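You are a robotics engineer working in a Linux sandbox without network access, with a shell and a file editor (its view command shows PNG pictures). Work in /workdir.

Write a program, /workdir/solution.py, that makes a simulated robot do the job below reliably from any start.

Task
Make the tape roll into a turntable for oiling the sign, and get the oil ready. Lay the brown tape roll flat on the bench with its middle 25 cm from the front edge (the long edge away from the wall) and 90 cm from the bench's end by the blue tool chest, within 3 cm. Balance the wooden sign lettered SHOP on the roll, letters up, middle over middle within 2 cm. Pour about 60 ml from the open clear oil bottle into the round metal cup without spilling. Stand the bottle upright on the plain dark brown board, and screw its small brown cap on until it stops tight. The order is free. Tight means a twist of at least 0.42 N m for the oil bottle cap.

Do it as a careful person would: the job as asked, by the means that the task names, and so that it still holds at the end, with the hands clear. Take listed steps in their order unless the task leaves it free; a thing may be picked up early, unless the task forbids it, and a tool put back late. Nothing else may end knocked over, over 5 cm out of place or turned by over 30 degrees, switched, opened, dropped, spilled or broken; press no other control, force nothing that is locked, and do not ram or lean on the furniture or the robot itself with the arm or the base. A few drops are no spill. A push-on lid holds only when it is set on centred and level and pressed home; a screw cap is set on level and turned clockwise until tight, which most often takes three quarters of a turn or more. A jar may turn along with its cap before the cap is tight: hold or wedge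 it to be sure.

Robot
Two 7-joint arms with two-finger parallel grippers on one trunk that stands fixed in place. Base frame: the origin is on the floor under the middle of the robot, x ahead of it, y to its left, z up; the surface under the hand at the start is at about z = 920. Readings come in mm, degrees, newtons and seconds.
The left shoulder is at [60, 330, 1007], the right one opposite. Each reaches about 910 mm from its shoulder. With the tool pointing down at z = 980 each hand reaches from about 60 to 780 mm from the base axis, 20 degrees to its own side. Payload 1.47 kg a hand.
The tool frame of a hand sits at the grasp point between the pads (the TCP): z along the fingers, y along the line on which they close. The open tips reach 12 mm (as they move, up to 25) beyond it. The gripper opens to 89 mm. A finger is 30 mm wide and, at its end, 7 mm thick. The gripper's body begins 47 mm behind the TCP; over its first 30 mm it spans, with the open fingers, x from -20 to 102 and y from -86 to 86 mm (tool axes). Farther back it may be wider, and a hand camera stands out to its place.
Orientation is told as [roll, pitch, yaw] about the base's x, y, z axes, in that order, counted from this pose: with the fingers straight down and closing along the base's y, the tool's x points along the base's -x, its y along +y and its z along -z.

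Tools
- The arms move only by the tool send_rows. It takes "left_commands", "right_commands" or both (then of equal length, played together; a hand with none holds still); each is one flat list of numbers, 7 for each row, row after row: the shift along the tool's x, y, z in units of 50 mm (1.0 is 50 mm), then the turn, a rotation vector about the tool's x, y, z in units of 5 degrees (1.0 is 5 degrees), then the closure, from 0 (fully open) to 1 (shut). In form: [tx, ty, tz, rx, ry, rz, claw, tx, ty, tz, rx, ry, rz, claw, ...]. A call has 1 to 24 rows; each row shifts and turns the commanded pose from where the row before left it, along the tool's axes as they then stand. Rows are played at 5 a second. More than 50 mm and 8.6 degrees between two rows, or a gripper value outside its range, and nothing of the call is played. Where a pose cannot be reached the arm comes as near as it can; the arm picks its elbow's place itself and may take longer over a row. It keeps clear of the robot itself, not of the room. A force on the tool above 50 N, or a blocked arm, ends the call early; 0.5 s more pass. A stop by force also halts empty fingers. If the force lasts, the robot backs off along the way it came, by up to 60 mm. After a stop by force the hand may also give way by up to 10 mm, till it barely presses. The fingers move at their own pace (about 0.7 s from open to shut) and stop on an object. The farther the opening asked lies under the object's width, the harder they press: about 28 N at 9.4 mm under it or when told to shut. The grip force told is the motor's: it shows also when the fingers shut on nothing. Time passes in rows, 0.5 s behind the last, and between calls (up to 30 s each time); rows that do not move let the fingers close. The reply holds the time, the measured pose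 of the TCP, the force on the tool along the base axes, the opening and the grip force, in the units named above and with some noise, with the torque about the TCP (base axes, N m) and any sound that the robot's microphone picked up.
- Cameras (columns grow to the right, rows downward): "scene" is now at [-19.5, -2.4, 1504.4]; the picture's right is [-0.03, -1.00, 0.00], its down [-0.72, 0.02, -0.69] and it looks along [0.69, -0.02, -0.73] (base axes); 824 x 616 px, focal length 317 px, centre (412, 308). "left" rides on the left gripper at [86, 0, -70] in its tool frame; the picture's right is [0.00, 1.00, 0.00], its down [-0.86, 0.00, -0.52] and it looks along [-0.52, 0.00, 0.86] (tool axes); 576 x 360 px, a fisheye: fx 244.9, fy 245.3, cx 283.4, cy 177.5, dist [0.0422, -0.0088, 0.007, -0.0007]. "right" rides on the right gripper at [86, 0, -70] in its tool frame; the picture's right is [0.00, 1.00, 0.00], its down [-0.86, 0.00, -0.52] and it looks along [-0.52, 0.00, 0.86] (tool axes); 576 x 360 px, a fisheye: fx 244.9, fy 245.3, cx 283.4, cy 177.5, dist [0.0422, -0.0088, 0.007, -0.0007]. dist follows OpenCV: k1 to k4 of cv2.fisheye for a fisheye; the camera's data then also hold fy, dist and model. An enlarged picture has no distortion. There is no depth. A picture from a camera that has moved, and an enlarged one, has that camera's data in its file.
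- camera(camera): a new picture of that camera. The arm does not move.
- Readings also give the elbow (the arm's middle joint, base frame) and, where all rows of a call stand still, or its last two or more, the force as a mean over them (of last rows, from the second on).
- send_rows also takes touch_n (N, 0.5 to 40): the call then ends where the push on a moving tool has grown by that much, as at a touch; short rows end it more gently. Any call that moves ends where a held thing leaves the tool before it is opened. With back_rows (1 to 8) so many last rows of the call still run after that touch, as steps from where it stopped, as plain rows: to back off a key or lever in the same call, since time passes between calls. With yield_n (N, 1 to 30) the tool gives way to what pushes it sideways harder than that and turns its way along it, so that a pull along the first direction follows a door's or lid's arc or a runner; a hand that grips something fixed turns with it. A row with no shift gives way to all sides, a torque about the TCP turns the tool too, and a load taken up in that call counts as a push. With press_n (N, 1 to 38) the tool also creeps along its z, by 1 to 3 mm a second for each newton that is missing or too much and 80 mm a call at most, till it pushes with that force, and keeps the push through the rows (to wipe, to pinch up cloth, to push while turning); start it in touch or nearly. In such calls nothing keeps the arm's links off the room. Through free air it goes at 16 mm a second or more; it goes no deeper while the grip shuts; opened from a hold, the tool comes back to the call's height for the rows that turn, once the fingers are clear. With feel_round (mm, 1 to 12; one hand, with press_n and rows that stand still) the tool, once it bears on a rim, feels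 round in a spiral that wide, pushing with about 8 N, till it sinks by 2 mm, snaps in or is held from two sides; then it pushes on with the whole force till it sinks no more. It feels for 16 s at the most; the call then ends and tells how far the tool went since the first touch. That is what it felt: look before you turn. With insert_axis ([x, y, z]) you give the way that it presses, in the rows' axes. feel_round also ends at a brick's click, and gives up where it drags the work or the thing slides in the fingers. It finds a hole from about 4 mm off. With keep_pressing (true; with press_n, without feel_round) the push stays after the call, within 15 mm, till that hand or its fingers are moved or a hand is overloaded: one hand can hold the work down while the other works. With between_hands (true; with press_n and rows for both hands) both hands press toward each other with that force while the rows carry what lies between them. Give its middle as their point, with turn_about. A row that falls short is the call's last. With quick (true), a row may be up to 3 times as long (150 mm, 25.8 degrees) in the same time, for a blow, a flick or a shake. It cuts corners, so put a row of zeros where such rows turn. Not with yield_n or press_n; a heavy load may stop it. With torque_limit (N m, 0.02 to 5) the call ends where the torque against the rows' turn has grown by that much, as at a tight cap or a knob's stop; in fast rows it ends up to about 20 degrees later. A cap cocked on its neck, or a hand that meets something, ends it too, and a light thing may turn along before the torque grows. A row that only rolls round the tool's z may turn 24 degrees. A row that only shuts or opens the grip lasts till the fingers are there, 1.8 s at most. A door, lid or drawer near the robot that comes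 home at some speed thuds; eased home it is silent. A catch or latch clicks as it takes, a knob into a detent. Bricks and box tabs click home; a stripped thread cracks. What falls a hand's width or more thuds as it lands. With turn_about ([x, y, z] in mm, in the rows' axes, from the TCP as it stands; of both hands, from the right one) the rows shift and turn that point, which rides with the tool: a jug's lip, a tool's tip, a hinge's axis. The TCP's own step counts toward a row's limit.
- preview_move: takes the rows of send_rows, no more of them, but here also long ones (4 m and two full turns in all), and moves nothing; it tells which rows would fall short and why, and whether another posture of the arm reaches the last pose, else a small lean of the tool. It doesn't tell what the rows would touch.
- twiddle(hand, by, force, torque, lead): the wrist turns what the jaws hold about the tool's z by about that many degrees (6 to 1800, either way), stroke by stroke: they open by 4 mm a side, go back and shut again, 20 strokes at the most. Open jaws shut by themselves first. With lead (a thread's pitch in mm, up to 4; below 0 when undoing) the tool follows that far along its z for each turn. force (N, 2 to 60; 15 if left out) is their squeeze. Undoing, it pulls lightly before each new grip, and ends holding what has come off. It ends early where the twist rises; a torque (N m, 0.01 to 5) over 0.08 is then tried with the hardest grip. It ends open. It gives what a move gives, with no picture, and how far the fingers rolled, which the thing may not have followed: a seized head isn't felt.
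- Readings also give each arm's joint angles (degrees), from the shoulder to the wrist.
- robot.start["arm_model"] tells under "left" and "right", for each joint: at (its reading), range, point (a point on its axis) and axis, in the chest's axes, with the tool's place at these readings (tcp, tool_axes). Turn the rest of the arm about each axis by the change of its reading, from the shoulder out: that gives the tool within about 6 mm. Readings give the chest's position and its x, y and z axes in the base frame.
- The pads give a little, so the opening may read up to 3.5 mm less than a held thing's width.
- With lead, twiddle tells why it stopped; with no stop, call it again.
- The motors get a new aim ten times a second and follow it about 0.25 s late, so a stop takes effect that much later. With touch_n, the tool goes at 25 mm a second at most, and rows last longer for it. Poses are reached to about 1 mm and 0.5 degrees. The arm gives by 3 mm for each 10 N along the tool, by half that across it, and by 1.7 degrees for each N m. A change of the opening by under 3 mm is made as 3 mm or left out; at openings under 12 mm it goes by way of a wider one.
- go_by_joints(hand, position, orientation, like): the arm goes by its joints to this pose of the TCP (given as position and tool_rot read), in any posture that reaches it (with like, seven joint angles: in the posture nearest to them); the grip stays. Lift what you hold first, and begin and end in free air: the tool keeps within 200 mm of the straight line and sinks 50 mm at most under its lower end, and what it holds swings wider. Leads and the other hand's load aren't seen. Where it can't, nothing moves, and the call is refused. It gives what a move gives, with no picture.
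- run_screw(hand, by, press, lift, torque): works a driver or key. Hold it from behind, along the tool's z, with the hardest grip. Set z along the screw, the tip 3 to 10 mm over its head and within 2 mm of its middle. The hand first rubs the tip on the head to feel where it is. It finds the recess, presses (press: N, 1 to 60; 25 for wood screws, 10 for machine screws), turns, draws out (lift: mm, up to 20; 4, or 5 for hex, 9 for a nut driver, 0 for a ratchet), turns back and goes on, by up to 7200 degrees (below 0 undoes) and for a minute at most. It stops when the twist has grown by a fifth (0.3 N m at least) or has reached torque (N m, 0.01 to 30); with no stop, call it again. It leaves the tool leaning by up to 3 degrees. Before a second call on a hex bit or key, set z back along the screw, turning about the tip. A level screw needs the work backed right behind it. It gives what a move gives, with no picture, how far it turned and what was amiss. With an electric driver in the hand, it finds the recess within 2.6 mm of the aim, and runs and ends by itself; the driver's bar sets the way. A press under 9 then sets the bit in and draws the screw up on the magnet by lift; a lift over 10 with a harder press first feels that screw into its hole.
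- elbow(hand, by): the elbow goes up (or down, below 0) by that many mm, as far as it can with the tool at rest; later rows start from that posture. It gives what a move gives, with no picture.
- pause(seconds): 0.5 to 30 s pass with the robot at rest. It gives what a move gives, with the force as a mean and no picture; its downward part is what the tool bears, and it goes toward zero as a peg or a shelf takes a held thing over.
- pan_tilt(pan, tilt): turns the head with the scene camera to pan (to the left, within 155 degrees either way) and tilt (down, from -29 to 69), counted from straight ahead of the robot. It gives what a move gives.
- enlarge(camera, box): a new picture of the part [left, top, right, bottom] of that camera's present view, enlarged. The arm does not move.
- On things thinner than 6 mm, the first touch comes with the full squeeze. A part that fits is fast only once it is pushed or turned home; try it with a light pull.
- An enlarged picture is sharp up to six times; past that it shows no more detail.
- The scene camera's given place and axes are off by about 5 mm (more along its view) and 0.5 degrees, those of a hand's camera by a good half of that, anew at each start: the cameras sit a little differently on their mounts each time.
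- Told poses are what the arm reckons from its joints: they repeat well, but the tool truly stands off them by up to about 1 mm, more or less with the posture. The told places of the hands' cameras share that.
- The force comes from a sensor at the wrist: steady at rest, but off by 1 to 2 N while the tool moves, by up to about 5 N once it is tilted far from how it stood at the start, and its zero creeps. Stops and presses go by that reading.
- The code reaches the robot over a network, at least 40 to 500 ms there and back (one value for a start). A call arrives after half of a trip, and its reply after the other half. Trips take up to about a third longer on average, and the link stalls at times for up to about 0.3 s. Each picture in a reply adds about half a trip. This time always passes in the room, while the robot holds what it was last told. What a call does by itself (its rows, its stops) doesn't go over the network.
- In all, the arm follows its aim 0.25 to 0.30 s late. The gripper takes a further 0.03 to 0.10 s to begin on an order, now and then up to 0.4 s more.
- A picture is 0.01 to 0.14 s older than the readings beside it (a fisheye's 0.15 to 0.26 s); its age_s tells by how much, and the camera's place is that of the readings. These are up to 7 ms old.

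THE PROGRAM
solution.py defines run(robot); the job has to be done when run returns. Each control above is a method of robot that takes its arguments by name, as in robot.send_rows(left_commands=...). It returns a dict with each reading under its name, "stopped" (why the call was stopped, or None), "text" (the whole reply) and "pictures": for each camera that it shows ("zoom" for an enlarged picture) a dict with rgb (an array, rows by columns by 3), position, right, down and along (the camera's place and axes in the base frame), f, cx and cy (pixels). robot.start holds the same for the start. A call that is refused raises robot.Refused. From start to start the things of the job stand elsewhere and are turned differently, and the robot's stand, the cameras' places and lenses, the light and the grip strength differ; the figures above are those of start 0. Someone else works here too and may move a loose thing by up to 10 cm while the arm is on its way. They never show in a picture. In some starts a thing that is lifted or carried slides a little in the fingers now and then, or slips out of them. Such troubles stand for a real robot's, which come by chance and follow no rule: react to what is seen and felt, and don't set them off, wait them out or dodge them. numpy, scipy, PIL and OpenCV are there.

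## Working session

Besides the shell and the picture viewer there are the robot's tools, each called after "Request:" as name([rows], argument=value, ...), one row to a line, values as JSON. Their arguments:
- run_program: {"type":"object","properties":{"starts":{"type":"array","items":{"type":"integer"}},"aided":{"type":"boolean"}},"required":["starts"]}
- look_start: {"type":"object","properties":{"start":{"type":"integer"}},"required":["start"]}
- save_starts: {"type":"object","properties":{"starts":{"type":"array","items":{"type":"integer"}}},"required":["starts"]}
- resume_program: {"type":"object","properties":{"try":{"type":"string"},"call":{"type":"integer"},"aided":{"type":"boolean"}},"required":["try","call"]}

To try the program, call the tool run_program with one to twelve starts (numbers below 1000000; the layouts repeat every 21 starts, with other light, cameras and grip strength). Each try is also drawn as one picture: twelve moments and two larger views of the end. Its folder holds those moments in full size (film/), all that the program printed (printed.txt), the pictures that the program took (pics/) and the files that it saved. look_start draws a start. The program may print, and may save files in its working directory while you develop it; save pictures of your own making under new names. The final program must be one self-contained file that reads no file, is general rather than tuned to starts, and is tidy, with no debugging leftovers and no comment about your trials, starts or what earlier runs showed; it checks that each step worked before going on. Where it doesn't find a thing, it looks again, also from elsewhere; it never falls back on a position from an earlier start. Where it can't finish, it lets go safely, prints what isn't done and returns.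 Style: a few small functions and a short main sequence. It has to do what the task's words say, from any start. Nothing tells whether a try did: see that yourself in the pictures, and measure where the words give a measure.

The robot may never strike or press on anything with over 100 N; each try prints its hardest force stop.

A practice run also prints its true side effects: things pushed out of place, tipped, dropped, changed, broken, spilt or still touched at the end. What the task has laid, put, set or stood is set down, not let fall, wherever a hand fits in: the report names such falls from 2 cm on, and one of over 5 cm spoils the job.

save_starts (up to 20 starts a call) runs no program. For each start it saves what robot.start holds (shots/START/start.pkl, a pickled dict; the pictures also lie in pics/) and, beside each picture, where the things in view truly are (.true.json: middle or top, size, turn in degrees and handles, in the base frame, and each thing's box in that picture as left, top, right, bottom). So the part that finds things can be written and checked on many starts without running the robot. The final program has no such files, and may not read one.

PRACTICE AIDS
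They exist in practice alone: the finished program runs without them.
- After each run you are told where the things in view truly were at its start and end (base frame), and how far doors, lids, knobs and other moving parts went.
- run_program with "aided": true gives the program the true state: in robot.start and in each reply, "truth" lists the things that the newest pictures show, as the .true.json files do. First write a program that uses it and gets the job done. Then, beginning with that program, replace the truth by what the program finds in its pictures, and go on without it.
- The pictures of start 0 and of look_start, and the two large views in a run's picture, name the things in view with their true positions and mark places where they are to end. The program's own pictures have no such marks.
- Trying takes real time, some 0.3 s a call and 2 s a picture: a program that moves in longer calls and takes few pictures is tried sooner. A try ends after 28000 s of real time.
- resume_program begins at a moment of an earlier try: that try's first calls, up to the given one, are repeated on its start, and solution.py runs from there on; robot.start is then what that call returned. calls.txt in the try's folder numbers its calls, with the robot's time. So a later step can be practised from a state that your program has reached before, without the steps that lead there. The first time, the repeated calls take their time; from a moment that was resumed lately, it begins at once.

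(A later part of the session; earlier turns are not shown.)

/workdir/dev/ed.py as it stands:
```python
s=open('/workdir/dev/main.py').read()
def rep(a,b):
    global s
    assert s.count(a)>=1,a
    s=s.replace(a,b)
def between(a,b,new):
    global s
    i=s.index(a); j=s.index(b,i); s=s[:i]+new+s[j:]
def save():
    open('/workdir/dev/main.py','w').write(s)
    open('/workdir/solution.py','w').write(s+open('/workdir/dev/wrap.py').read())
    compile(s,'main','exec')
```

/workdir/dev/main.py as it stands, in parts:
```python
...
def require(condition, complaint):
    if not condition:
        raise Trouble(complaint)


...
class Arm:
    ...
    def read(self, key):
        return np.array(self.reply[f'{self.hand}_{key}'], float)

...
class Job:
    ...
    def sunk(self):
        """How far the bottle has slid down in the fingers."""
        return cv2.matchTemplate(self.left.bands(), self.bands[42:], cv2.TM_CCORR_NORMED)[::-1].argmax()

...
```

```bash
cd /workdir; sed -n 1,420p solution.py
```

```text
"""Make the tape roll a turntable for the sign, and get the oil ready.

The left hand holds the bottle from the side; the right hand takes cap, tape and sign from above.
Lengths are in mm, angles in degrees. The place of a thing is the middle of its underside.
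"""
import re
from collections import namedtuple

import cv2
import numpy as np
from scipy.ndimage import gaussian_filter1d, maximum_filter1d
from scipy.optimize import least_squares
from scipy.spatial.transform import Rotation
from scipy.stats import siegelslopes

BENCH, CLEAR = 920.0, 1175.0
UP = np.array([0.0, 0.0, 1.0])
DOWNWARD = np.diag([-1.0, 1.0, -1.0])
SHOULDER = {'left': np.array([60, 330, 1007]), 'right': np.array([60, -330, 1007])}
WORK_MIDDLE, WORK_HALF = np.array([540.0, -50.0, BENCH]), (310, 570)
FROM_FRONT, FROM_END = 250, 900
DOSE, CUP_ML_PER_MM, CAP_TORQUE = 60, 6.05, 0.55
OPEN, BOTTLE_TALL, SEAT, CARRY_HEIGHT, MARGIN = 89, 168, 159, 34, 12
SIGN_LEVELS = (BENCH, BENCH + 35)
ATTEMPTS = 6
# Where each hand looks down on the bench from: x, y and yaw
VIEWPOINTS = {'right': ((480, -250, -200), (500, -50, -20)), 'left': ((550, 200, -90), (520, 100, 90))}


class Trouble(Exception):
    """A step did not go as it should."""


def require(condition, complaint):
    if not condition:
        raise Trouble(complaint)


# Geometry

def unit(angle):
    angle = np.radians(angle)
    return np.stack([np.cos(angle), np.sin(angle), 0 * angle], -1)


def polar(vector):
    return np.hypot(vector[0], vector[1]), np.degrees(np.arctan2(vector[1], vector[0]))


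def apart(a, b):
    return polar(a - b)[0]


def at_height(place, z):
    return np.array([place[0], place[1], z])


def turned(vector):
    return Rotation.from_rotvec(vector, degrees=True).as_matrix()


def lean(yaw, pitch):
    """Tool axes with the fingers pointing along yaw, pitch below the level; the camera trails."""
    return turned(yaw * UP) @ turned([0, pitch - 90, 0]) @ DOWNWARD


def spare_reach(hand, position, fingers):
    """How much farther an arm could stretch with its tool at a position and its fingers along a direction."""
    offset = position - SHOULDER[hand]
    return 650 - np.hypot(fingers @ offset - 247, np.linalg.norm(np.cross(fingers, offset), axis=-1) - 76)


def from_above(position, yaw):
    """Right tool axes that point down, leaning outward only as far as the arm's length demands."""
    bearing = polar(position - SHOULDER['right'])[1]
    leans = turned(np.outer(np.arange(0, 45, 0.5), unit(bearing - 90)))
    return leans[np.argmax(spare_reach('right', position, -leans @ UP) > MARGIN)] @ lean(yaw, 90)


def hand_outline(gap):
    """Points on the fingers, links, camera and wrist, in tool axes."""
    y = gap / 2
    corners = [(15, y + 8, 15), (15, y + 14, -12), (12, y + 28, -32), (12, 0.6 * y + 59, -55), (25, 50, -50)]
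    corners += [(x, y, z) for x, y in ((55, 0), (40, 40), (0, 55)) for z in (-95, -140, -190, -240)]
    camera = [(45, 12, -55), (75, 16, -50), (102, 16, -67), (90, 16, -90)]
    half = np.array(corners + [(-x, y, z) for x, y, z in corners] + camera)
    return np.vstack([half, half * [1, -1, 1]])


# The things: outlines are distances to a shape, negative inside; tones are relative to the bench

def disc(u, v, radius):
    return np.hypot(u, v) - radius


def box(u, v, half_length, half_width):
    return np.maximum(abs(u) - half_length, abs(v) - half_width)


def letters(u, v):
    strokes = {-54: ('top', 'mid', 'foot', 'upper left', 'lower right'), -18: ('left', 'right', 'mid'),
               18: ('left', 'right', 'top', 'foot'), 54: ('left', 'top', 'mid', 'upper right')}
    bars = {'top': (0, 20, 11, 0), 'mid': (0, 0, 11, 0), 'foot': (0, -20, 11, 0), 'left': (-11, 0, 0, 20),
            'right': (11, 0, 0, 20), 'upper left': (-11, 10, 0, 10), 'upper right': (11, 10, 0, 10),
            'lower right': (11, -10, 0, 10)}
    return np.min([box(u - middle - a, v - b, w, h) for middle, names in strokes.items()
                   for a, b, w, h in map(bars.get, names)], 0) - 2.2


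def bottle(u, v, h):
    return disc(u, v, np.interp(h, (96, 149, 152), (31, 14, 17)))


# top: height of the face that is matched; turns: after how many degrees it looks the same;
# sure: the least score that counts as seen; marks: what is drawn on that face
Kind = namedtuple('Kind', 'top tall radius turns sure outline side_tone marks')
KINDS = {
    'cup': Kind(60, 68, 52, 1, 0.3, lambda u, v, h: disc(u, v, 42 + h / 6.3), (-0.1, 0, -0.03),
                [(lambda u, v: disc(u, v, 51.5), (-0.7, -0.22, -0.15))]),
    'cap': Kind(16, 16, 17, 1, 0.33, lambda u, v, h: disc(u, v, 17), (-1, 0.1, 0.1),
                [(lambda u, v: disc(u, v, 17), (-0.72, 0.03, -0.03))]),
    'tape': Kind(35, 35, 36, 1, 0.25, lambda u, v, h: disc(u, v, 36), (-0.7, -0.03, 0.07),
                 [(lambda u, v: disc(u, v, 35), (-0.45, -0.06, 0.07)),
                  (lambda u, v: disc(u, v, 23), (-1.25, -0.07, 0.03))]),
    'board': Kind(18, 18, 90, 180, 0.3, lambda u, v, h: box(u, v, 75, 50), (-0.75, 0.07, -0.07),
                  [(lambda u, v: box(u, v, 75, 50), (-0.7, 0.07, -0.07))]),
    'sign': Kind(18, 18, 102, 360, 0.24, lambda u, v, h: box(u, v, 95, 37.5), (-0.3, 0.08, 0.18),
                 [(lambda u, v: box(u, v, 95, 37.5), (-0.12, 0.04, 0.17)), (letters, (-0.85, 0.1, 0.1))]),
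    'bottle': Kind(153, BOTTLE_TALL, 17, 1, 0.19, bottle, (-0.3, -0.06, -0.12),
                   [(lambda u, v: abs(disc(u, v, 15.1)) - 1.9, (-0.7, 0, -0.08))]),
    'capped bottle': Kind(172, 172, 17, 1, 0.19, bottle, (-0.3, -0.06, -0.12),
                          [(lambda u, v: disc(u, v, 17), (-0.55, 0, -0.11))]),
    'left hand': Kind(0, 300, 0, 0, 0, lambda u, v, h: box(u + 160 + 1.7 * (h - 140).clip(0), v, 160, 88), None, None),
}
# Opening before the grip, height of the grasp point, and the width that the fingers then feel
GRIPS = {'cap': (55, 26, 33.5), 'tape': (OPEN, 28, 70), 'sign': (OPEN, 21, 75),
         'bottle': (OPEN, 78, 60.5), 'capped bottle': (OPEN, 78, 60.5)}
# The left hand's way to the bottle: how far behind and above its grasp
APPROACH = ((90, 215), (67, 52), (45, 30), (0, 0))
Thing = namedtuple('Thing', 'place yaw score tilt', defaults=(0, 0, np.zeros(3)))


def gaps(points, name, thing):
    """How far points lie beside a thing, and how far above it."""
    kind, offset = KINDS[name], points - thing.place
    height = offset[..., 2]
    beside = kind.outline(offset @ unit(thing.yaw), offset @ unit(thing.yaw + 90), np.minimum(height, kind.tall))
    return beside, height - kind.tall


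def room(points, things):
    """Least distance from a set of points (the last but one axis) to the things."""
    return np.min([np.maximum(*gaps(points, *item)).min(-1) for item in things.items()], 0)


def lift_over(points, things):
    """How far a set of points has to rise to pass over the things."""
    pairs = [gaps(points, *item) for item in things.items()]
    return np.max([np.where(beside < MARGIN, MARGIN - above, 0).max(-1) for beside, above in pairs], 0)


def body(name, thing, heights=(0,)):
    """Points that fill a thing at some heights over its underside."""
    points = np.vstack([grid((0, 0, height), (96, 54), 6).reshape(-1, 3) for height in heights])
    points = points[KINDS[name].outline(*points.T) < 2]
    return thing.place + points @ (turned(thing.tilt) @ turned(thing.yaw * UP)).T


# Seeing: a picture is turned into a top view, and a drawing of the thing is matched to it

def grid(centre, half, step):
    x, y = (np.arange(-(h // step), h // step + 1) * step for h in np.broadcast_to(half, 2))
    return np.stack(np.broadcast_arrays(centre[0] + x[:, None], centre[1] + y, centre[2]), -1)


def project(pic, points):
    x, y, z = ((points - pic['position']) @ pic[axis] for axis in ('right', 'down', 'along'))
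    scale = 1 / np.maximum(z, 1e-3)
    if pic.get('model') == 'fisheye':
        radius = np.hypot(x, y) + 1e-9
        angle = np.arctan2(radius, z)
        scale = angle * np.polyval([*pic['dist'][::-1], 1], angle ** 2) / radius
    return np.stack([pic['cx'] + pic['f'] * x * scale, pic['cy'] + pic.get('fy', pic['f']) * y * scale], -1)


def swung(pic, pivot, turn):
    """The picture as if its camera had been turned about a pivot."""
    matrix = turned(turn)
    axes = {axis: matrix @ pic[axis] for axis in ('right', 'down', 'along')}
    return dict(pic, position=pivot + matrix @ (pic['position'] - pivot), **axes)


def remounted(pic, error):
    """The picture with its camera turned and shifted by the two halves of an error."""
    return dict(swung(pic, pic['position'], error[:3]), position=pic['position'] + error[3:])


def advanced(pic, shift):
    """The picture with its camera shifted along its view."""
    return dict(pic, position=pic['position'] + np.multiply(shift, pic['along']))


def mounting_error(pic, seen, true):
    """The likeliest error of a camera that sees points in one place which truly are in another."""
    def misfit(error):
        pixels = project(remounted(pic, error), true) - project(pic, seen)
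        return np.append(pixels, error / (0.5, 0.5, 0.5, 8, 8, 8))

    return least_squares(misfit, np.zeros(6), loss='soft_l1', f_scale=2).x


def covered(pic, things, outlines=()):
    """The picture without the parts that some things, and other convex outlines, take up."""
    rgb = np.float32(pic['rgb'])
    bodies = [body(name, thing, np.linspace(0, KINDS[name].tall, 6)) for name, thing in things.items()]
    for points in [*bodies, *outlines]:
        cv2.fillConvexPoly(rgb, cv2.convexHull(np.int32(project(pic, points))), (np.nan,) * 3)
    return dict(pic, rgb=rgb)


def tones(rgb):
    """Lightness, red against green, and green against blue, on a log scale."""
    return np.log(rgb + np.float32(4)) @ np.float32([[1 / 3, 1, 0], [1 / 3, -1, 1], [1 / 3, 0, -1]])


def sample(pics, points, step=0):
    """Tones at a grid of points, relative to the bench's own; NaN where no picture shows them."""
    view = np.full(points.shape, np.nan, np.float32)
    for pic in pics:
        everything = tones(pic['rgb'][::4, ::4])
        wooden = (everything[..., 1] > 0.1) & (everything[..., 2] > 0.17)
        bench = np.median(everything[wooden], 0) if wooden.any() else np.median(everything, (0, 1))
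        pixel = np.linalg.norm(points.mean((0, 1)) - pic['position']) / pic['f']
        rgb = cv2.GaussianBlur(np.float32(pic['rgb']), (0, 0), max(0.3, 0.4 * step / pixel))
        where = np.float32(project(pic, points).clip(-9, 9999))
        seen = tones(cv2.remap(rgb, where, None, cv2.INTER_LINEAR, borderValue=(np.nan,) * 3)) - bench
        view = np.where(np.isnan(view), seen, view)
    return view


def edges(view, step):
    """Edge strength and direction; the angle is doubled, so dark-to-light equals light-to-dark."""
    view = cv2.GaussianBlur(view * np.float32([1, 2, 2]), (0, 0), max(0.7, 0.6 / step))
    along_x, along_y = np.nan_to_num(np.gradient(view, step, axis=(0, 1)))
    slope = along_x + 1j * along_y
    return (slope ** 2).sum(-1) / ((abs(slope) ** 2).sum(-1) + 0.05 ** 2)


def likeness(view, tone):
    return np.nan_to_num(1 / (1 + (((view - tone) / (0.4, 0.1, 0.16)) ** 2).sum(-1) / 2))


def correlate(image, kernel):
    return cv2.matchTemplate(np.float32(image), np.float32(kernel), cv2.TM_CCORR)


def draw(kind, yaw, cells, step, eye):
    """Masks and tones of a thing in the plane of its top, with its sides if an eye is given."""
    points = grid((0, 0, 0), (cells + 0.6) * step, step / 2)
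    axes = np.stack([unit(yaw), unit(yaw + 90)], 1)
    labels = np.full(points.shape[:2], -1)
    if eye is not None:
        for height in np.linspace(0, kind.top, 16):
            lower = (points + (points - eye) * (kind.top - height) / eye[2]) @ axes
            labels[kind.outline(lower[..., 0], lower[..., 1], height) < 0] = 0
    for label, (shape, _) in enumerate(kind.marks, 1):
        labels[shape(points @ axes[:, 0], points @ axes[:, 1]) < 0] = label
    palette = [kind.side_tone] + [tone for _, tone in kind.marks]
    return [(cv2.resize(np.float32(labels == label), (2 * cells + 1,) * 2, interpolation=cv2.INTER_AREA), tone)
            for label, tone in enumerate(palette) if (labels == label).any()]


def match(kind, pics, centre, half, step, yaws, with_sides):
    """Places round a centre, with the best score and yaw of the thing's drawing at each."""
    top = centre + kind.top * UP
    eye = pics[0]['position'] - top
    sides = kind.top * (0.1 + polar(eye)[0] / (eye[2] + kind.top)) if with_sides else 0
    cells = int((kind.radius + sides + 5) / step)
    view = sample(pics, grid(top, (np.floor_divide(half, step) + cells + 0.5) * step, step), step)
    seen, shown, scores = edges(view, step), ~np.isnan(view[..., 0]), []

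    def extent(drawing):
        return np.maximum(correlate(shown, drawing), 0.6 * drawing.sum())

    for yaw in yaws:
        faces = draw(kind, yaw, cells, step, eye if with_sides else None)
        drawn = edges(sum(mask[..., None] * np.float32(tone) for mask, tone in faces), step)
        outline = (correlate(seen.real, drawn.real) + correlate(seen.imag, drawn.imag)) / extent(abs(drawn))
        colour = np.mean([correlate(likeness(view, tone), mask) / extent(mask) for mask, tone in faces], 0)
        scores.append(outline * colour)
    return grid(centre, half, step).reshape(-1, 3), np.max(scores, 0).ravel(), yaws[np.argmax(scores, 0).ravel()]


def refine(kind, pics, rough, half, spin):
    """The best fit of the whole thing near a rough pose."""
    pics = [swung(pic, rough.place, -rough.tilt) for pic in pics]
    yaws = rough.yaw + np.linspace(-spin, spin, 7 if kind.turns > 1 else 1)
    places, scores, yaws = match(kind, pics, rough.place, half, np.clip(kind.radius / 50, 0.7, 1.5), yaws, True)
    best = scores.argmax()
    weights = (scores - scores[best] + 0.02).clip(0) * (np.linalg.norm(places - places[best], axis=1) < 4)
    place = rough.place + turned(rough.tilt) @ (np.average(places, 0, weights) - rough.place)
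    return Thing(place, yaws[best], scores[best], rough.tilt)


def leanings(sign):
    """The ways a sign may rest: level on the bench or the roll, or leaning with one edge on the bench."""
    for level in SIGN_LEVELS:
        yield sign._replace(place=at_height(sign.place, level))
    for axis, half, angles in ((90, 95, (6, 11, 16, 21)), (0, 37.5, (14, 24, 34))):
        for angle in np.concatenate([angles, np.negative(angles)]):
            place = at_height(sign.place, BENCH + half * np.sin(np.radians(abs(angle))))
            yield sign._replace(place=place, tilt=angle * unit(sign.yaw + axis))


def merit(fit):
    """A leaning pose has to fit clearly better than a level one."""
    return fit.score - 0.07 * fit.tilt.any()


def find(name, pics, centre, half):
    """The thing as the pictures show it within half of the centre, or None."""
    kind = KINDS[name]
    step = np.clip(kind.radius / 25, 1.25, 2.5)
    if name == 'sign':
        centre = at_height(centre, min(SIGN_LEVELS, key=lambda level: abs(level - centre[2])))
    places, scores, yaws = match(kind, pics, centre, half, step, np.arange(0, kind.turns, 6), False)
    fits = []
    for _ in range(6 if kind.radius < 30 else 3):
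        peak = scores.argmax()
        scores[np.linalg.norm(places - places[peak], axis=1) < 20] = -1
        fits.append(refine(kind, pics, Thing(places[peak], yaws[peak]), kind.radius / 5 + 3, 4.5))
    for count in (3, 1):
        fits.sort(key=merit, reverse=True)
        if name == 'sign' and 0.1 < fits[0].score < 0.33:
            fits += [refine(kind, pics, pose, 60, 7.5) for fit in fits[:count] for pose in leanings(fit)]
    best = max(fits, key=merit)
    return best if best.score > kind.sure else None


def edge_points(pic, points):
    """In each row of a grid that leads from the floor onto the bench, the point where the bench begins."""
    view = sample([pic], points, 2)
    wooden = likeness(view * (0.3, 1, 1), (0, 0, 0))
    rise = gaussian_filter1d(np.where(np.isnan(view[..., 0]), np.nan, wooden), 2, axis=1, order=1)
    rise = np.nan_to_num(rise)
    return np.array([row[r.argmax()] for row, r in zip(points, rise) if r.max() > 0.06]).reshape(-1, 3)


def oil_level(pic, cup):
    """Height of the oil's edge on the far wall of the cup."""
    heights = np.arange(8, 52, 0.1)
    around = unit(polar(cup - pic['position'])[1] + np.linspace(-60, 60, 90))
    wall = cup + around * (39.8 + heights[:, None, None] / 6.3) + heights[:, None, None] * UP
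    rise = 10 * gaussian_filter1d(sample([pic], wall) @ (1, 0, -1), 6, axis=0, order=1)
    edge = np.nan_to_num(rise).clip(-0.1, 0.4).mean(1)
    require(edge.max() > 0.085, 'the oil in the cup cannot be seen')
    return np.average(heights, weights=(edge - 0.7 * edge.max()).clip(0) * (abs(heights - heights[edge.argmax()]) < 2))


def bottle_bands(pic, place, yaw):
    """The level edges on the bottle's near side, mm by mm from 45 under its base."""
    wall = place + 31 * unit(yaw + 180 + np.linspace(-55, 55, 24)) + np.arange(-45, 100)[:, None, None] * UP
    rise = gaussian_filter1d(sample([pic], wall) * (1, 2, 2), 1.5, axis=0, order=1)
    return np.float32(np.nan_to_num(rise).clip(-0.05, 0.05))


class Arm:
    """One arm, with what it holds. The foot is the place of that thing in tool axes."""

    def __init__(self, robot, hand):
        self.robot, self.hand, self.reply = robot, hand, robot.start
        self.opening, self.held, self.load, self.foot, self.camera_shift = OPEN, None, None, np.zeros(3), 0

    def read(self, key):
        return np.array(self.reply[f'{self.hand}_{key}'], float)

    @property
    def position(self):
        return self.read('position')

    @property
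    def axes(self):
        return Rotation.from_euler('xyz', self.read('tool_rot'), degrees=True).as_matrix() @ DOWNWARD

    @property
    def place(self):
        return self.position + self.axes @ self.foot

    @property
    def yaw(self):
        """The tool's turn about the upright, counted so that it never jumps within the wrist's range."""
        bearing = self.polar(self.position)[1] + (0 if self.hand == 'right' else 120)
        return bearing - (bearing - polar(self.axes[:, 1])[1] + 90) % 360

    def polar(self, place):
        return polar(place - SHOULDER[self.hand])

    def aim_at(self, name, shift=0):
        height = GRIPS[name][1]
        self.foot = np.array([shift, 0, height]) if self.hand == 'right' else lean(0, 30).T @ (8, 0, -height)

    def pose(self, place, yaw):
        """Position and axes of the tool that put the foot at this place."""
        axes = lean(yaw, 30) if self.hand == 'left' else from_above(place + self.foot[2] * UP, yaw)
        return place - axes @ self.foot, axes

    def approach(self, place, yaw):
        """The left hand's poses on its way down to the bottle."""
        return [self.pose(place - back * unit(yaw) + up * UP, yaw) for back, up in APPROACH]

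    def points(self, place, yaw, opening):
        position, axes = self.pose(place, yaw)
        outline = np.vstack([hand_outline(opening), self.foot + self.load]) if self.held else hand_outline(opening)
        return position + outline @ axes.T

    def swept(self, place, yaw):
        """Points that the open hand passes on the last of its way to a place, or on the first of its way back."""
        stages = np.array(APPROACH[1:])
        stages = np.vstack([stages, (stages[1:] + stages[:-1]) / 2]) if self.hand == 'left' else stages[-1:]
        return np.vstack([self.points(place - back * unit(yaw) + up * UP, yaw, OPEN) for back, up in stages])
```

```bash
cd /workdir; sed -n 420,760p solution.py
```

```text
        return np.vstack([self.points(place - back * unit(yaw) + up * UP, yaw, OPEN) for back, up in stages])

    def send(self, poses, step=30, **options):
        """Go through the poses in straight lines; gives why the arm was stopped, or None."""
        rows, position, axes = [], self.position, self.axes
        for goal, goal_axes in poses:
            turn = Rotation.from_matrix(axes.T @ goal_axes).as_rotvec(degrees=True)
            count = int(max(np.linalg.norm(goal - position) / step, np.linalg.norm(turn) / 8)) + 1
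            for _ in range(count):
                rows.append([*(axes.T @ (goal - position) / count / 50), *(turn / count / 5), 1 - self.opening / OPEN])
                axes = axes @ turned(turn / count)
            position = goal
        for first in range(0, len(rows), 24):
            commands = np.ravel(rows[first:first + 24]).tolist()
            self.reply = self.robot.send_rows(**{f'{self.hand}_commands': commands}, **options)
            if self.reply['stopped']:
                return self.reply['stopped']
        return None

    def move(self, *poses, step=30):
        stopped = self.send(poses, step)
        require(not stopped, f'the {self.hand} arm was stopped: {stopped}')
        require(np.linalg.norm(self.position - poses[-1][0]) < 12, f'the {self.hand} arm fell short')

    def feel(self, pose, step=5):
        """Go gently towards a pose until something is touched; gives the distance left."""
        self.send([pose], step, touch_n=3)
        return np.linalg.norm(self.position - pose[0])

    def grip(self, opening):
        self.opening = opening
        self.send([(self.position, self.axes)])

    def swing(self, position, yaw, pitch=90):
        """Go by the joints through free air, into an elbow-up posture."""
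        bearing, sense = self.polar(position)[1], 1 if self.hand == 'right' else -1
        axes = from_above(position, yaw) if self.hand == 'right' else lean(yaw, pitch)
        like = [sense * bearing, 0, 0, 90, 0, 90, sense * ((bearing - yaw) % 360 - 180)]
        if pitch < 90:
            like = [-bearing - 25, 0, 0, 120, 60, 70, 60]
        orientation = Rotation.from_matrix(axes @ DOWNWARD).as_euler('xyz', degrees=True)
        self.reply = self.robot.go_by_joints(hand=self.hand, position=[float(v) for v in position],
                                             orientation=orientation.tolist(), like=[float(v) for v in like])
        require(not self.reply['stopped'], f'the {self.hand} arm was stopped: {self.reply["stopped"]}')

    def travel(self, position, yaw):
        """Take the right hand, pointing down, over everything to a position."""
        if apart(self.position, position) > 25 or abs(yaw - self.yaw) > 10:
            self.rise()
            self.swing(at_height(position, CLEAR), yaw)
        self.move(*[(p, from_above(p, yaw)) for p in np.linspace(self.position, position, 4)[1:]], step=40)

    def rise(self):
        """Withdraw the empty hand. The left keeps low at first, or it may catch under a slid bottle's collar."""
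        yaw, place = self.yaw, self.place
        if self.position[2] > CLEAR - 10:
            return
        if self.hand == 'left':
            self.aim_at('bottle')
            high, middle, low, _ = self.approach(place, yaw)
            self.feel(low)
            self.send([middle, high])
        else:
            top = at_height(self.position, CLEAR)
            self.send([self.pose(place + 40 * UP, yaw), (top, from_above(top, yaw))])
        require(self.position[2] > CLEAR - 10, f'the {self.hand} hand did not come clear')

    def park(self):
        self.rise()
        spot, yaw, pitch = ((420, 520, 1230), -70, 30) if self.hand == 'left' else ((300, -560, 1230), -130, 90)
        if np.linalg.norm(self.position - spot) > 10:
            self.swing(np.array(spot), yaw, pitch)

    def picture(self):
        return advanced(self.robot.camera(camera=self.hand)['pictures'][self.hand], self.camera_shift)

    def bands(self):
        return bottle_bands(self.picture(), self.place, self.yaw)

    def holds(self):
        return abs(self.read('finger_gap') - GRIPS[self.held][2]) < 4


class Job:
    """What is known of the bench, and the moves that the steps are made of."""

    def __init__(self, robot):
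        self.robot, self.left, self.right = robot, Arm(robot, 'left'), Arm(robot, 'right')
        self.things, self.bottle, self.blocked = {}, 'bottle', []
        self.head_error, self.hand_error = np.zeros(6), np.zeros(3)
        self.wide = self.goal = self.front = self.first_level = self.bands = self.unloaded = None

    # Looking

    def zoom(self, centre, radius):
        """The head camera's enlarged picture of a region."""
        half = np.clip(radius * self.wide['f'] / np.linalg.norm(centre - self.wide['position']), 69, 400)
        half, size = half * np.array([1, 0.75]), self.wide['rgb'].shape[1::-1]
        middle = np.clip(project(self.wide, centre), half, size - half)
        box = np.concatenate([middle - half, middle + half]).astype(int).tolist()
        return remounted(self.robot.enlarge(camera='scene', box=box)['pictures']['zoom'], self.head_error)

    def views(self):
        """The empty hands' pictures of the bench from above."""
        pics = []
        for arm in (self.right, self.left):
            for x, y, yaw in VIEWPOINTS[arm.hand]:
                arm.swing(np.array([x, y, 1230]), yaw)
                pics.append(arm.picture())
            arm.park()
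        return pics

    def uncovered(self, pic, name):
        """For the low board, a picture without what the taller things and the left hand hide."""
        if name != 'board':
            return pic
        arm, things = self.left, {tall: self.things[tall] for tall in ('cup', self.bottle) if tall in self.things}
        if not arm.held:
            return covered(pic, things)
        return covered(pic, {**things, arm.held: Thing(arm.place)}, [arm.position + hand_outline(60) @ arm.axes.T])

    def note(self, name, pics, centre=WORK_MIDDLE, half=WORK_HALF):
        """Look for a thing in some pictures, and keep its place if it is seen."""
        found = find(name, [self.uncovered(pic, name) for pic in pics], centre, half)
        if found:
            self.things[name] = found
        return found

    def glance(self, name):
        """Look for a thing round its last place with the head camera."""
        place = self.known(name).place
        return self.note(name, [self.zoom(place + KINDS[name].top * 0.7 * UP, KINDS[name].radius + 140)], place, 120)

    def survey(self):
        """Look for the loose things with the head camera; gives those that it doesn't show."""
        names = [self.bottle, 'cup', 'board', 'tape', 'sign'] + ['cap'] * (self.bottle == 'bottle')
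        names = [name for name in names if name not in (self.left.held, self.right.held)]
        missing = [name for name in names if not (name in self.things and self.glance(name))]
        pics = [self.zoom(WORK_MIDDLE + (-40, side, 40), 360) for side in (280, -220) if missing]
        return [name for name in missing if not self.note(name, pics)]

    def search(self):
        """Survey the bench, and look with the hands for what the head doesn't see."""
        missing = self.survey()
        rings = {name: self.things[name] for name in ('tape', 'cup') if name not in missing}
        for pic in self.views() if missing else []:
            missing = [name for name in missing if not self.note(name, [covered(pic, rings)])]

    def known(self, name):
        require(name in self.things, f'the {name} was not found')
        return self.things[name]

    def know_bottle_as(self, name):
        self.things[name] = self.things.pop(self.bottle)
        self.bottle = self.left.held = name

    def others(self, *names):
        things = {name: thing for name, thing in self.things.items() if name not in names}
        if self.left.held and self.left.held not in names:
            things['left hand'] = Thing(self.left.place, self.left.yaw)
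        return things

    def settled(self, name, look):
        """Look again and again until a thing is where it was seen last."""
        for _ in range(6):
            last, found = self.known(name), look() or look()
            require(found, f'the {name} was not seen')
            self.things[name] = found
            if apart(found.place, last.place) < 2.5:
                return found
        raise Trouble(f'the {name} does not come to rest')

    def watch(self, name):
        return self.settled(name, lambda: self.glance(name))

    def follow(self, name):
        """Bring a thing's place up to date, unless something hides it from the head."""
        return self.glance(name) or self.things[name]

    def look_down(self, name, yaw, half=120):
        """Look at a thing with the right hand, from a set height straight above it."""
        place = self.known(name).place
        self.right.travel(place + (KINDS[name].top + 75) * UP, yaw)
        found = find(name, [self.right.picture()], place, half)
        return found and found._replace(place=found.place - self.right.axes @ self.hand_error)

    def sight(self, name):
        return self.settled(name, lambda: self.look_down(name, self.grasp_yaw(name)))

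    # Choosing where there is room

    def top_yaw(self, thing, options, opening, things, liked):
        """The room and yaw of the right hand's best grasp of a thing from above."""
        place, bearing = thing.place, self.right.polar(thing.place)[1]
        yaws = bearing - (bearing - np.array(options)) % 360
        yaws = yaws[abs(bearing - 180 - yaws) < 145]
        points = np.array([self.right.points(place, yaw, opening) for yaw in yaws])
        free = room(place + (points - place) @ turned(thing.tilt).T, things)
        best = np.argmax(np.minimum(free, 25) - 0.04 * abs(yaws - liked))
        return free[best], yaws[best]

    def grasp_pose(self, name):
        """The pose by which a thing is taken: a leaning sign counts as level where the wrist can't lean with it."""
        thing = self.known(name)
        if spare_reach('right', thing.place + 60 * UP, -turned(thing.tilt) @ UP) > 0:
            return thing
        return Thing(thing.place - 37.5 * abs(np.radians(thing.tilt @ unit(thing.yaw))) * UP, thing.yaw)

    def grasp_yaw(self, name):
        """Aim the right hand at a thing, at the sign off its middle if need be; gives the yaw that has room."""
        arm, thing, grasps = self.right, self.grasp_pose(name), []
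        options = (thing.yaw, thing.yaw + 180) if name == 'sign' else np.arange(0, 360, 10)
        for shift in range(-75, 76, 15) if name == 'sign' else [0]:
            arm.aim_at(name, shift)
            grasps.append((*self.top_yaw(thing, options, GRIPS[name][0], self.others(name), arm.yaw), shift))
        free, yaw, shift = max(grasps, key=lambda grasp: min(grasp[0], 4) - 0.05 * abs(grasp[2]))
        require(free > -3, f'there is no room for the hand at the {name}')
        arm.aim_at(name, shift)
        return yaw

    def side_yaw(self, place, things):
        """The room and yaw of the left hand's best grasp from the side at a place."""
        distance, bearing = self.left.polar(place)
        liked = bearing - np.interp(distance, (300, 500, 650, 800, 850), (105, 75, 60, 42, 35))
        yaws = liked + np.linspace(-1, 1, 17) * np.interp(distance, (500, 850), (32, 6))
        starts = [self.left.approach(place, yaw)[0] for yaw in yaws]
        free = np.minimum(room(np.array([self.left.swept(place, yaw) for yaw in yaws]), things),
                          [3 * spare_reach('left', position, axes[:, 2]) for position, axes in starts])
        tried = sum(30 * (abs(yaws - yaw) < 12) for yaw in self.blocked)
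        best = np.argmax(np.minimum(free, 20) - 0.1 * abs(yaws - liked) - tried)
        return free[best], yaws[best]

    def capping_spot(self):
        """Place and yaw at which the left hand can hold the bottle while the right fetches the cap."""
        things, cap = self.others('bottle'), self.known('cap')
        self.right.aim_at('cap')
        spots = []
        for place in grid((self.front + 165, 20, BENCH), (100, 160), 20).reshape(-1, 3):
            standing = room(body('bottle', Thing(place)), things)
            if standing < MARGIN or self.right.polar(place)[0] > 570:
                continue
            beside, yaw = self.side_yaw(place, things)
            around = {**self.others('bottle', 'cap'), 'bottle': Thing(place), 'left hand': Thing(place, yaw)}
            fetching = self.top_yaw(cap, np.arange(0, 360, 20), GRIPS['cap'][0], around, -150)[0]
            ease = min(standing, 30) + 2 * min(beside, 12) + 2 * min(fetching, 20)
            spots.append((ease - 0.04 * apart(place, WORK_MIDDLE - (100, -50, 0)), place, yaw))
        require(spots, 'there is no free spot for capping')
        return max(spots, key=lambda spot: spot[0])[1:]

    def free_spot(self, arm):
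        """A place close by, rather towards the middle, where the held thing can be set on the bare bench."""
        here, things = at_height(arm.place, BENCH), self.others(arm.held)
        places = np.vstack([here, *grid((self.front + 140, here[1], BENCH), (80, 280), 20)])
        free = room(np.array([arm.swept(place, arm.yaw) for place in places]), things)
        way = np.linalg.norm(places - here, axis=1) + 0.7 * abs(places[:, 1])
        return places[np.argmax(30 * np.minimum(free, MARGIN) - way)]

    # Handling

    def close_on(self, arm, name):
        unloaded = arm.read('ft_force')[2]
        arm.grip(0)
        arm.held, arm.load = name, (body(name, self.things[name]) - arm.place) @ arm.axes
        if arm is self.left:
            self.bands, self.unloaded = arm.bands(), unloaded
        require(arm.holds(), f'the fingers did not close on the {name}')

    def take_bottle(self):
        arm = self.left
        if arm.held:
            return
        arm.aim_at(self.bottle)
        aim = place = self.follow(self.bottle).place
        yaw = self.side_yaw(aim, self.others(self.bottle))[1]
        arm.swing(arm.approach(place, yaw)[0][0], yaw, 30)
        for stage in (1, 2, 3):
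            if arm.feel(arm.approach(place, yaw)[stage]) > 5:
                self.blocked.append(yaw)
                raise Trouble('the hand met something on its way to the bottle')
            place = self.follow(self.bottle).place
            require(apart(place, aim) < MARGIN, 'the bottle has been moved')
        self.close_on(arm, self.bottle)

    def pick(self, name):
        arm = self.right
        arm.grip(GRIPS[name][0])
        thing = self.sight(name)
        aim, yaw = self.grasp_pose(name), self.grasp_yaw(name)
        arm.travel(thing.place + (KINDS[name].top + 75) * UP, yaw)
        axes = turned(aim.tilt) @ arm.pose(aim.place, yaw)[1]
        position = aim.place - axes @ arm.foot
        arm.move(arm.pose(thing.place + 60 * UP, yaw), (position - 30 * axes[:, 2], axes))
        require(arm.feel((position, axes)) < 5, f'the fingers came down on something at the {name}')
        slope = (thing.tilt - aim.tilt) @ unit(thing.yaw)
        if abs(slope) > 20:
            arm.feel(arm.pose(aim.place + np.sign(slope) * 45 * unit(thing.yaw - 90), yaw))
            raise Trouble(f'the {name} leaned too steeply for a grip, and has been pushed off its support')
        seen = refine(KINDS[name], [arm.picture()], thing, 100 if name == 'sign' else 40, 4.5)
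        require(seen.score < KINDS[name].sure or apart(seen.place, thing.place) < 18, f'the {name} has been moved')
        self.close_on(arm, name)

    def sunk(self):
        """How far the bottle has slid down in the fingers."""
        return cv2.matchTemplate(self.left.bands(), self.bands[42:], cv2.TM_CCORR_NORMED)[::-1].argmax()

    def check_hold(self, arm):
        """Make sure that a carried thing is still in the fingers, and the bottle at its height in them."""
        require(arm.holds(), f'the {arm.held} slipped out')
        if arm is self.left:
            weight = self.unloaded - arm.read('ft_force')[2]
            require(self.sunk() < 10 and weight > -0.7, f'the {arm.held} slid in the fingers')

    def route(self, arm, goal, yaw, least):
        """Places and yaws that take the held thing to above a goal, as low as the things between allow."""
        start, things = at_height(arm.place, BENCH), self.others(arm.held)
        way, routes = at_height(goal, BENCH) - start, []
        t = np.linspace(0, 1, int(max(polar(way)[0] / 18, abs(yaw - arm.yaw) / 7)) + 3)
        yaws = arm.yaw + t * (yaw - arm.yaw)
        for bow in (0, 50, -50, 100, -100):
            places = start + np.outer(t, way) + np.outer(bow * np.sin(np.pi * t), unit(polar(way)[1] + 90))
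            if bow and (places[:, 0].min() < self.front + 45 or places[:, 0].max() > max(start[0], goal[0]) + 20):
                continue
            points = np.array([arm.points(p + least * UP, y, GRIPS[arm.held][2]) for p, y in zip(places, yaws)])
            lifts = least + maximum_filter1d(lift_over(points, things).clip(0), 3)
            routes.append((lifts.max() + lifts.mean() + 0.1 * abs(bow), places + np.outer(lifts, UP)))
        return list(zip(min(routes, key=lambda route: route[0])[1], yaws))

    def carry(self, arm, goal, yaw, least=CARRY_HEIGHT):
        route = self.route(arm, goal, yaw, least)
        for first in range(-2, len(route), 3):
            arm.move(*[arm.pose(*stop) for stop in route[max(first, 0):first + 3]], step=15)
            self.check_hold(arm)

    def set_down(self, arm, place, yaw):
        """Lower the held thing until it bears on what is under it, and open the hand."""
        arm.move(arm.pose(at_height(place, arm.place[2]), yaw))
        for _ in range(2):
            if arm.place[2] > place[2] + 3 and arm.holds():
                arm.feel(arm.pose(place - 14 * UP, yaw), step=3)
        require(arm.holds(), f'the {arm.held} slipped')
        require(-10 < arm.place[2] - place[2] < 15, f'the {arm.held} did not come to rest where it should')
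```

```bash
cd /workdir; sed -n 760,1060p solution.py
```

```text
        require(-10 < arm.place[2] - place[2] < 15, f'the {arm.held} did not come to rest where it should')
        self.release(arm, place)

    def release(self, arm, place):
        name, arm.held = arm.held, None
        self.things[name] = Thing(place, arm.yaw)
        arm.grip(GRIPS[name][0])
        arm.foot = arm.axes.T @ (place - arm.position)

    def let_go(self, arm):
        """Put down whatever is in the fingers on a level place, and withdraw the hand."""
        if arm.held:
            arm.reply = self.robot.pause(seconds=1)
        if arm.held and arm.read('finger_gap') > 15:
            spot = self.free_spot(arm)
            if arm is self.left:
                arm.foot = arm.foot - arm.axes.T @ UP * (self.sunk() if arm.holds() else max(arm.place[2] - BENCH, 0))
            if apart(spot, arm.place) > 1:
                route = self.route(arm, spot, arm.yaw, max(CARRY_HEIGHT, arm.place[2] - BENCH))
                arm.send([arm.pose(*stop) for stop in route], step=15)
            arm.feel(arm.pose(at_height(arm.place, BENCH - 30), arm.yaw))
            self.release(arm, at_height(arm.place, BENCH))
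        elif arm.held:
            self.things[arm.held], arm.held = Thing(at_height(arm.place, BENCH), arm.yaw), None
        arm.rise()
        arm.grip(OPEN)
        arm.park()


# The steps

def measure_bench(job):
    """Find the bench's edges, and from them the place for the tape roll."""
    job.left.swing(np.array([520, 560, 1230]), 110)
    job.right.swing(np.array([430, -170, 1230]), -180)
    at_end, in_middle = job.left.picture(), job.right.picture()
    front = np.vstack([edge_points(pic, grid((290, y, BENCH), (170, 110), 2)[:, ::4].swapaxes(0, 1))
                       for pic, y in ((at_end, 560), (in_middle, -170))])
    require(np.ptp(front[:, 1]) > 600 if len(front) > 30 else False, 'the front edge of the bench was not found')
    slope, job.front = siegelslopes(front[:, 0], front[:, 1])
    along = np.array([slope, 1, 0]) / np.hypot(slope, 1)
    end = edge_points(at_end, grid((job.front + 130, 780, BENCH), (100, 200), 2)[::4, ::-1])
    require(len(end) > 12, 'the end of the bench was not found')
    on_front = np.array([job.front, 0, BENCH])
    job.goal = on_front + (np.median((end - on_front) @ along) - FROM_END) * along + FROM_FRONT * np.cross(along, UP)
    job.left.park()
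    job.right.park()


def find_things(job):
    """Find the things, and true the head camera by where the hands' cameras see them."""
    job.head_error, job.things, pairs = np.zeros(6), {}, []
    job.survey()
    for pic in job.views():
        for name, far in job.things.items():
            close = name != 'sign' and find(name, [pic], far.place, 50)
            if close:
                pairs.append(np.array([far.place, close.place]) + KINDS[name].top * UP)
    require(len(pairs) > 4, 'the hands do not see what the head sees')
    job.head_error = mounting_error(job.wide, *np.swapaxes(pairs, 0, 1))
    job.search()


def true_hand_camera(job):
    """Find how far the right hand's camera sits off along its view, from how large the tape roll looks."""
    arm, place = job.right, job.known('tape').place
    arm.travel(place + 200 * UP, arm.polar(place)[1] - 120)
    pic = arm.picture()
    arm.park()
    tape = find('tape', [pic], place, 120)
    require(tape, 'the tape was not seen')
    scores = {shift: refine(KINDS['tape'], [advanced(pic, shift)], tape, 10, 0).score for shift in range(-14, 15, 2)}
    arm.camera_shift = max(scores, key=scores.get)


def pouring_pose(arm, cup, yaw, tilt):
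    """The bottle tipped by rolling the hand, with its mouth over the cup and its base clear of the rim."""
    angle, upright = np.radians(tilt), lean(yaw, 30)
    axes = upright @ turned(np.degrees(np.arccos((np.cos(angle) - 0.25) / 0.75)) * UP)
    axis = upright.T @ UP
    height = BOTTLE_TALL * np.cos(angle) + 31 * np.sin(angle) + np.interp(tilt, (35, 55), (90, 58))
    mouth = cup + max(115, height) * UP - 10 * at_height(axes @ axis, 0)
    return mouth - axes @ (arm.foot + BOTTLE_TALL * axis), axes


def bottle_tilt(arm):
    return np.degrees(np.arccos(min(1, UP @ arm.axes @ lean(0, 30).T @ UP)))


def poured(job, cup):
    """How far the oil has risen since the first look into the cup, in ml."""
    level = oil_level(job.zoom(cup + 40 * UP, 0), cup)
    job.first_level = job.first_level or level
    return (level - job.first_level) * CUP_ML_PER_MM


def trickle(job, cup, yaw):
    """Tip the bottle bit by bit, watching the oil rise and slowing the flow towards the end; gives the amount."""
    arm = job.left
    tilt, amount, flow = bottle_tilt(arm), poured(job, cup), 0
    while amount + 0.3 * flow < DOSE + 1:
        if flow < np.clip((DOSE - amount) / 6, 1.2, 5):
            tilt += 2 if amount < 2 else np.clip((DOSE - amount) / 25, 0.6, 1.2)
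        require(tilt < 105 and arm.holds(), 'no more oil comes from the bottle')
        before, then = amount, arm.reply['time']
        arm.move(pouring_pose(arm, cup, yaw, tilt))
        amount = poured(job, cup)
        flow = (amount - before) / (arm.reply['time'] - then)
    arm.move(pouring_pose(arm, cup, yaw, tilt - 14))
    arm.reply = job.robot.pause(seconds=1.5)
    return poured(job, cup)


def pour_oil(job):
    arm = job.left
    job.take_bottle()
    cup = job.follow('cup').place
    distance, bearing = arm.polar(cup)
    yaw = bearing - np.interp(distance, (300, 500, 650), (90, 70, 55))
    job.carry(arm, cup, yaw)
    try:
        arm.move(*[pouring_pose(arm, cup, yaw, t) for t in np.linspace(0, 54, 12)], step=20)
        cup = job.watch('cup').place
        amount = trickle(job, cup, yaw)
        if amount < DOSE - 5:
            amount = trickle(job, cup, yaw)
    finally:
        arm.send([pouring_pose(arm, cup, yaw, t) for t in np.linspace(bottle_tilt(arm), 0, 14)[1:]], step=20)
    require(amount > DOSE - 8, 'too little oil is in the cup')
    return f'{amount:.0f} ml'


def stand_for_capping(job):
    """Stand the bottle within both hands' reach, and take a fresh, upright hold of it."""
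    arm = job.left
    job.take_bottle()
    job.survey()
    place, yaw = job.capping_spot()
    if np.linalg.norm(arm.place - place) < 15 and abs(arm.yaw - yaw) < 15:
        return
    job.carry(arm, place, yaw)
    job.set_down(arm, place, yaw)
    arm.aim_at('bottle')
    arm.feel(arm.pose(place, yaw))
    job.close_on(arm, 'bottle')


def find_neck(job, yaw):
    """Look at the neck with the hand turned both ways, which also tells its camera's own error."""
    job.hand_error = np.zeros(3)
    views = [job.look_down('bottle', turn, 25) for turn in (yaw - 180, yaw)]
    require(all(views), 'the neck of the bottle was not seen')
    job.hand_error = job.right.axes.T @ (views[1].place - views[0].place) / 2
    return (views[0].place + views[1].place) / 2


def touch_down(arm, place, yaw):
    """Lower the cap from just above a place until it touches; gives the height reached."""
    arm.move(arm.pose(place, yaw))
    arm.feel(arm.pose(place - 36 * UP, yaw), step=2)
    require(arm.holds(), 'the cap slipped out')
    return arm.place[2]


def put_cap_on(job):
    """Set the cap on the neck. A touch on the rim comes first, as the cap may have slid in the fingers."""
    arm = job.right
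    stand_for_capping(job)
    yaw = arm.polar(job.left.place)[1] - 90
    arm.grip(GRIPS['cap'][0])
    seat = find_neck(job, yaw) + SEAT * UP
    job.pick('cap')
    job.carry(arm, seat, yaw, least=BOTTLE_TALL + 22)
    rim = touch_down(arm, seat + 24 * UP + 10 * unit(yaw + 90), yaw)
    arm.move(arm.pose(arm.place + 5 * UP, yaw))
    if touch_down(arm, at_height(seat, rim + 5), yaw) > rim - 6:
        arm.send([(arm.position, arm.axes)], press_n=8, feel_round=6)
    require(arm.holds() and 6 < rim - arm.place[2] < 16, 'the cap did not go onto the neck')
    job.release(arm, at_height(arm.place, seat[2]))
    del job.things['cap']
    job.know_bottle_as('capped bottle')


def reach_for_cap(job):
    """Bring the right hand's open fingers beside the cap on the held bottle."""
    arm, name = job.right, 'capped bottle'
    arm.aim_at('cap')
    if apart(arm.position, job.left.place) > 15:
        arm.grip(GRIPS['cap'][0])
        job.settled(name, lambda: job.look_down(name, arm.polar(job.left.place)[1] - 90))
        arm.move(arm.pose(job.known(name).place + 190 * UP, arm.yaw))
    beside = arm.pose(at_height(arm.place, BENCH + SEAT), arm.yaw)
    require(arm.feel(beside) < 4 or arm.feel(beside) < 4, 'the fingers came down on the cap')


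def check_cap(job):
    """Tell the cap from the bare neck by its width."""
    arm = job.right
    reach_for_cap(job)
    arm.grip(0)
    width = arm.read('finger_gap')
    arm.grip(GRIPS['cap'][0])
    if width < GRIPS['cap'][2] - 3:
        job.know_bottle_as('bottle')
        raise Trouble('the cap has come off the neck')


def screw_cap_on(job):
    arm = job.right
    if job.bottle == 'bottle':
        put_cap_on(job)
    job.take_bottle()
    reach_for_cap(job)
    turning = arm.reply = job.robot.twiddle(hand='right', by=720, force=20, torque=CAP_TORQUE, lead=3)
    check_cap(job)
    require('rose to the torque' in turning['text'], 'the cap did not become tight')
    if abs(float(re.search(r'rolled: *(\S+)', turning['text']).group(1))) < 120:
        arm.reply = job.robot.twiddle(hand='right', by=-200, force=30, lead=-3)
        raise Trouble('the cap stopped too early, and has been turned back')
    arm.park()


def stand_on_board(job):
    arm = job.left
    job.take_bottle()
    for _ in range(3):
        board = job.follow('board')
        if apart(arm.place, board.place) < MARGIN:
            break
        yaw = job.side_yaw(board.place + 18 * UP, job.others('capped bottle', 'board'))[1]
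        job.carry(arm, board.place, yaw, least=CARRY_HEIGHT + 6)
    job.set_down(arm, board.place + KINDS['board'].tall * UP, arm.yaw)
    arm.park()
    stood = job.watch('capped bottle')
    require(gaps(stood.place, 'board', job.follow('board'))[0] < -30, 'the bottle is not wholly on the board')


def put(job, place):
    """Set what the right hand holds down at a place, and see where it came to lie."""
    arm, name = job.right, job.right.held
    free, yaw = job.top_yaw(Thing(place), np.arange(0, 360, 10), OPEN, job.others(name, 'tape'), arm.yaw)
    require(free > 0, f'there is no room for the {name}')
    job.carry(arm, place, yaw)
    job.set_down(arm, place, yaw)
    arm.move(arm.pose(place + 50 * UP, yaw))
    return job.sight(name)


def lay_tape(job):
    job.survey()
    job.pick('tape')
    require(apart(put(job, job.goal).place, job.goal) < 12, 'the tape roll is not at its place')


def balance_sign(job):
    if apart(job.known('tape').place, job.goal) > 18:
        lay_tape(job)
    job.pick('sign')
    tape = job.follow('tape')
    require(apart(tape.place, job.goal) <= 18, 'the tape roll has left its place')
    top = tape.place + KINDS['tape'].tall * UP
    sign = put(job, top)
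    require(np.linalg.norm(sign.place - top) < 11 and not sign.tilt.any(), 'the sign does not lie level on the roll')


def attempt(job, step):
    """Do a step; after trouble, free the hands, look the bench over and try again."""
    for count in range(ATTEMPTS):
        try:
            if count and step not in (measure_bench, find_things):
                job.search()
            result = step(job)
            print(step.__name__, 'done', result or '')
            return True
        except (Trouble, job.robot.Refused) as trouble:
            print(f'{step.__name__}: {trouble}')
            free_hands(job)
    return False


def free_hands(job):
    for arm in (job.right, job.left):
        try:
            job.let_go(arm)
        except (Trouble, job.robot.Refused) as trouble:
            print(f'freeing the {arm.hand} hand: {trouble}')


def run(robot):
    job = Job(robot)
    robot.pan_tilt(pan=0, tilt=48)
    job.wide = robot.camera(camera='scene')['pictures']['scene']
    ready = all(attempt(job, step) for step in (measure_bench, find_things, true_hand_camera))
    undone = []
    for steps in ([pour_oil, screw_cap_on, stand_on_board], [lay_tape, balance_sign]):
        while ready and steps and attempt(job, steps[0]):
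            steps.pop(0)
        undone += [step.__name__.replace('_', ' ') for step in steps]
    free_hands(job)
    print('Not done: ' + ', '.join(undone) if undone else 'The job is done.')
```

```bash
cd /workdir/dev; python - <<'E'
from ed import *
rep("""            weight = self.unloaded - arm.read('ft_force')[2]
            require(self.sunk() < 10 and weight > -0.7, f'the {arm.held} slid in the fingers')
""","""            grounded = arm.read('ft_force')[2] > self.unloaded + 0.7
            require(self.sunk() < 10 and not grounded, f'the {arm.held} slid in the fingers')
""")
save()
E
cd /workdir; cp dev/main.py solution.py; python -c "import solution"; grep -n grounded solution.py; wc -l solution.py; cp dev/main.py dev/main_048.py
```

```text
729:            grounded = arm.read('ft_force')[2] > self.unloaded + 0.7
730:            require(self.sunk() < 10 and not grounded, f'the {arm.held} slid in the fingers')
1059 solution.py
```

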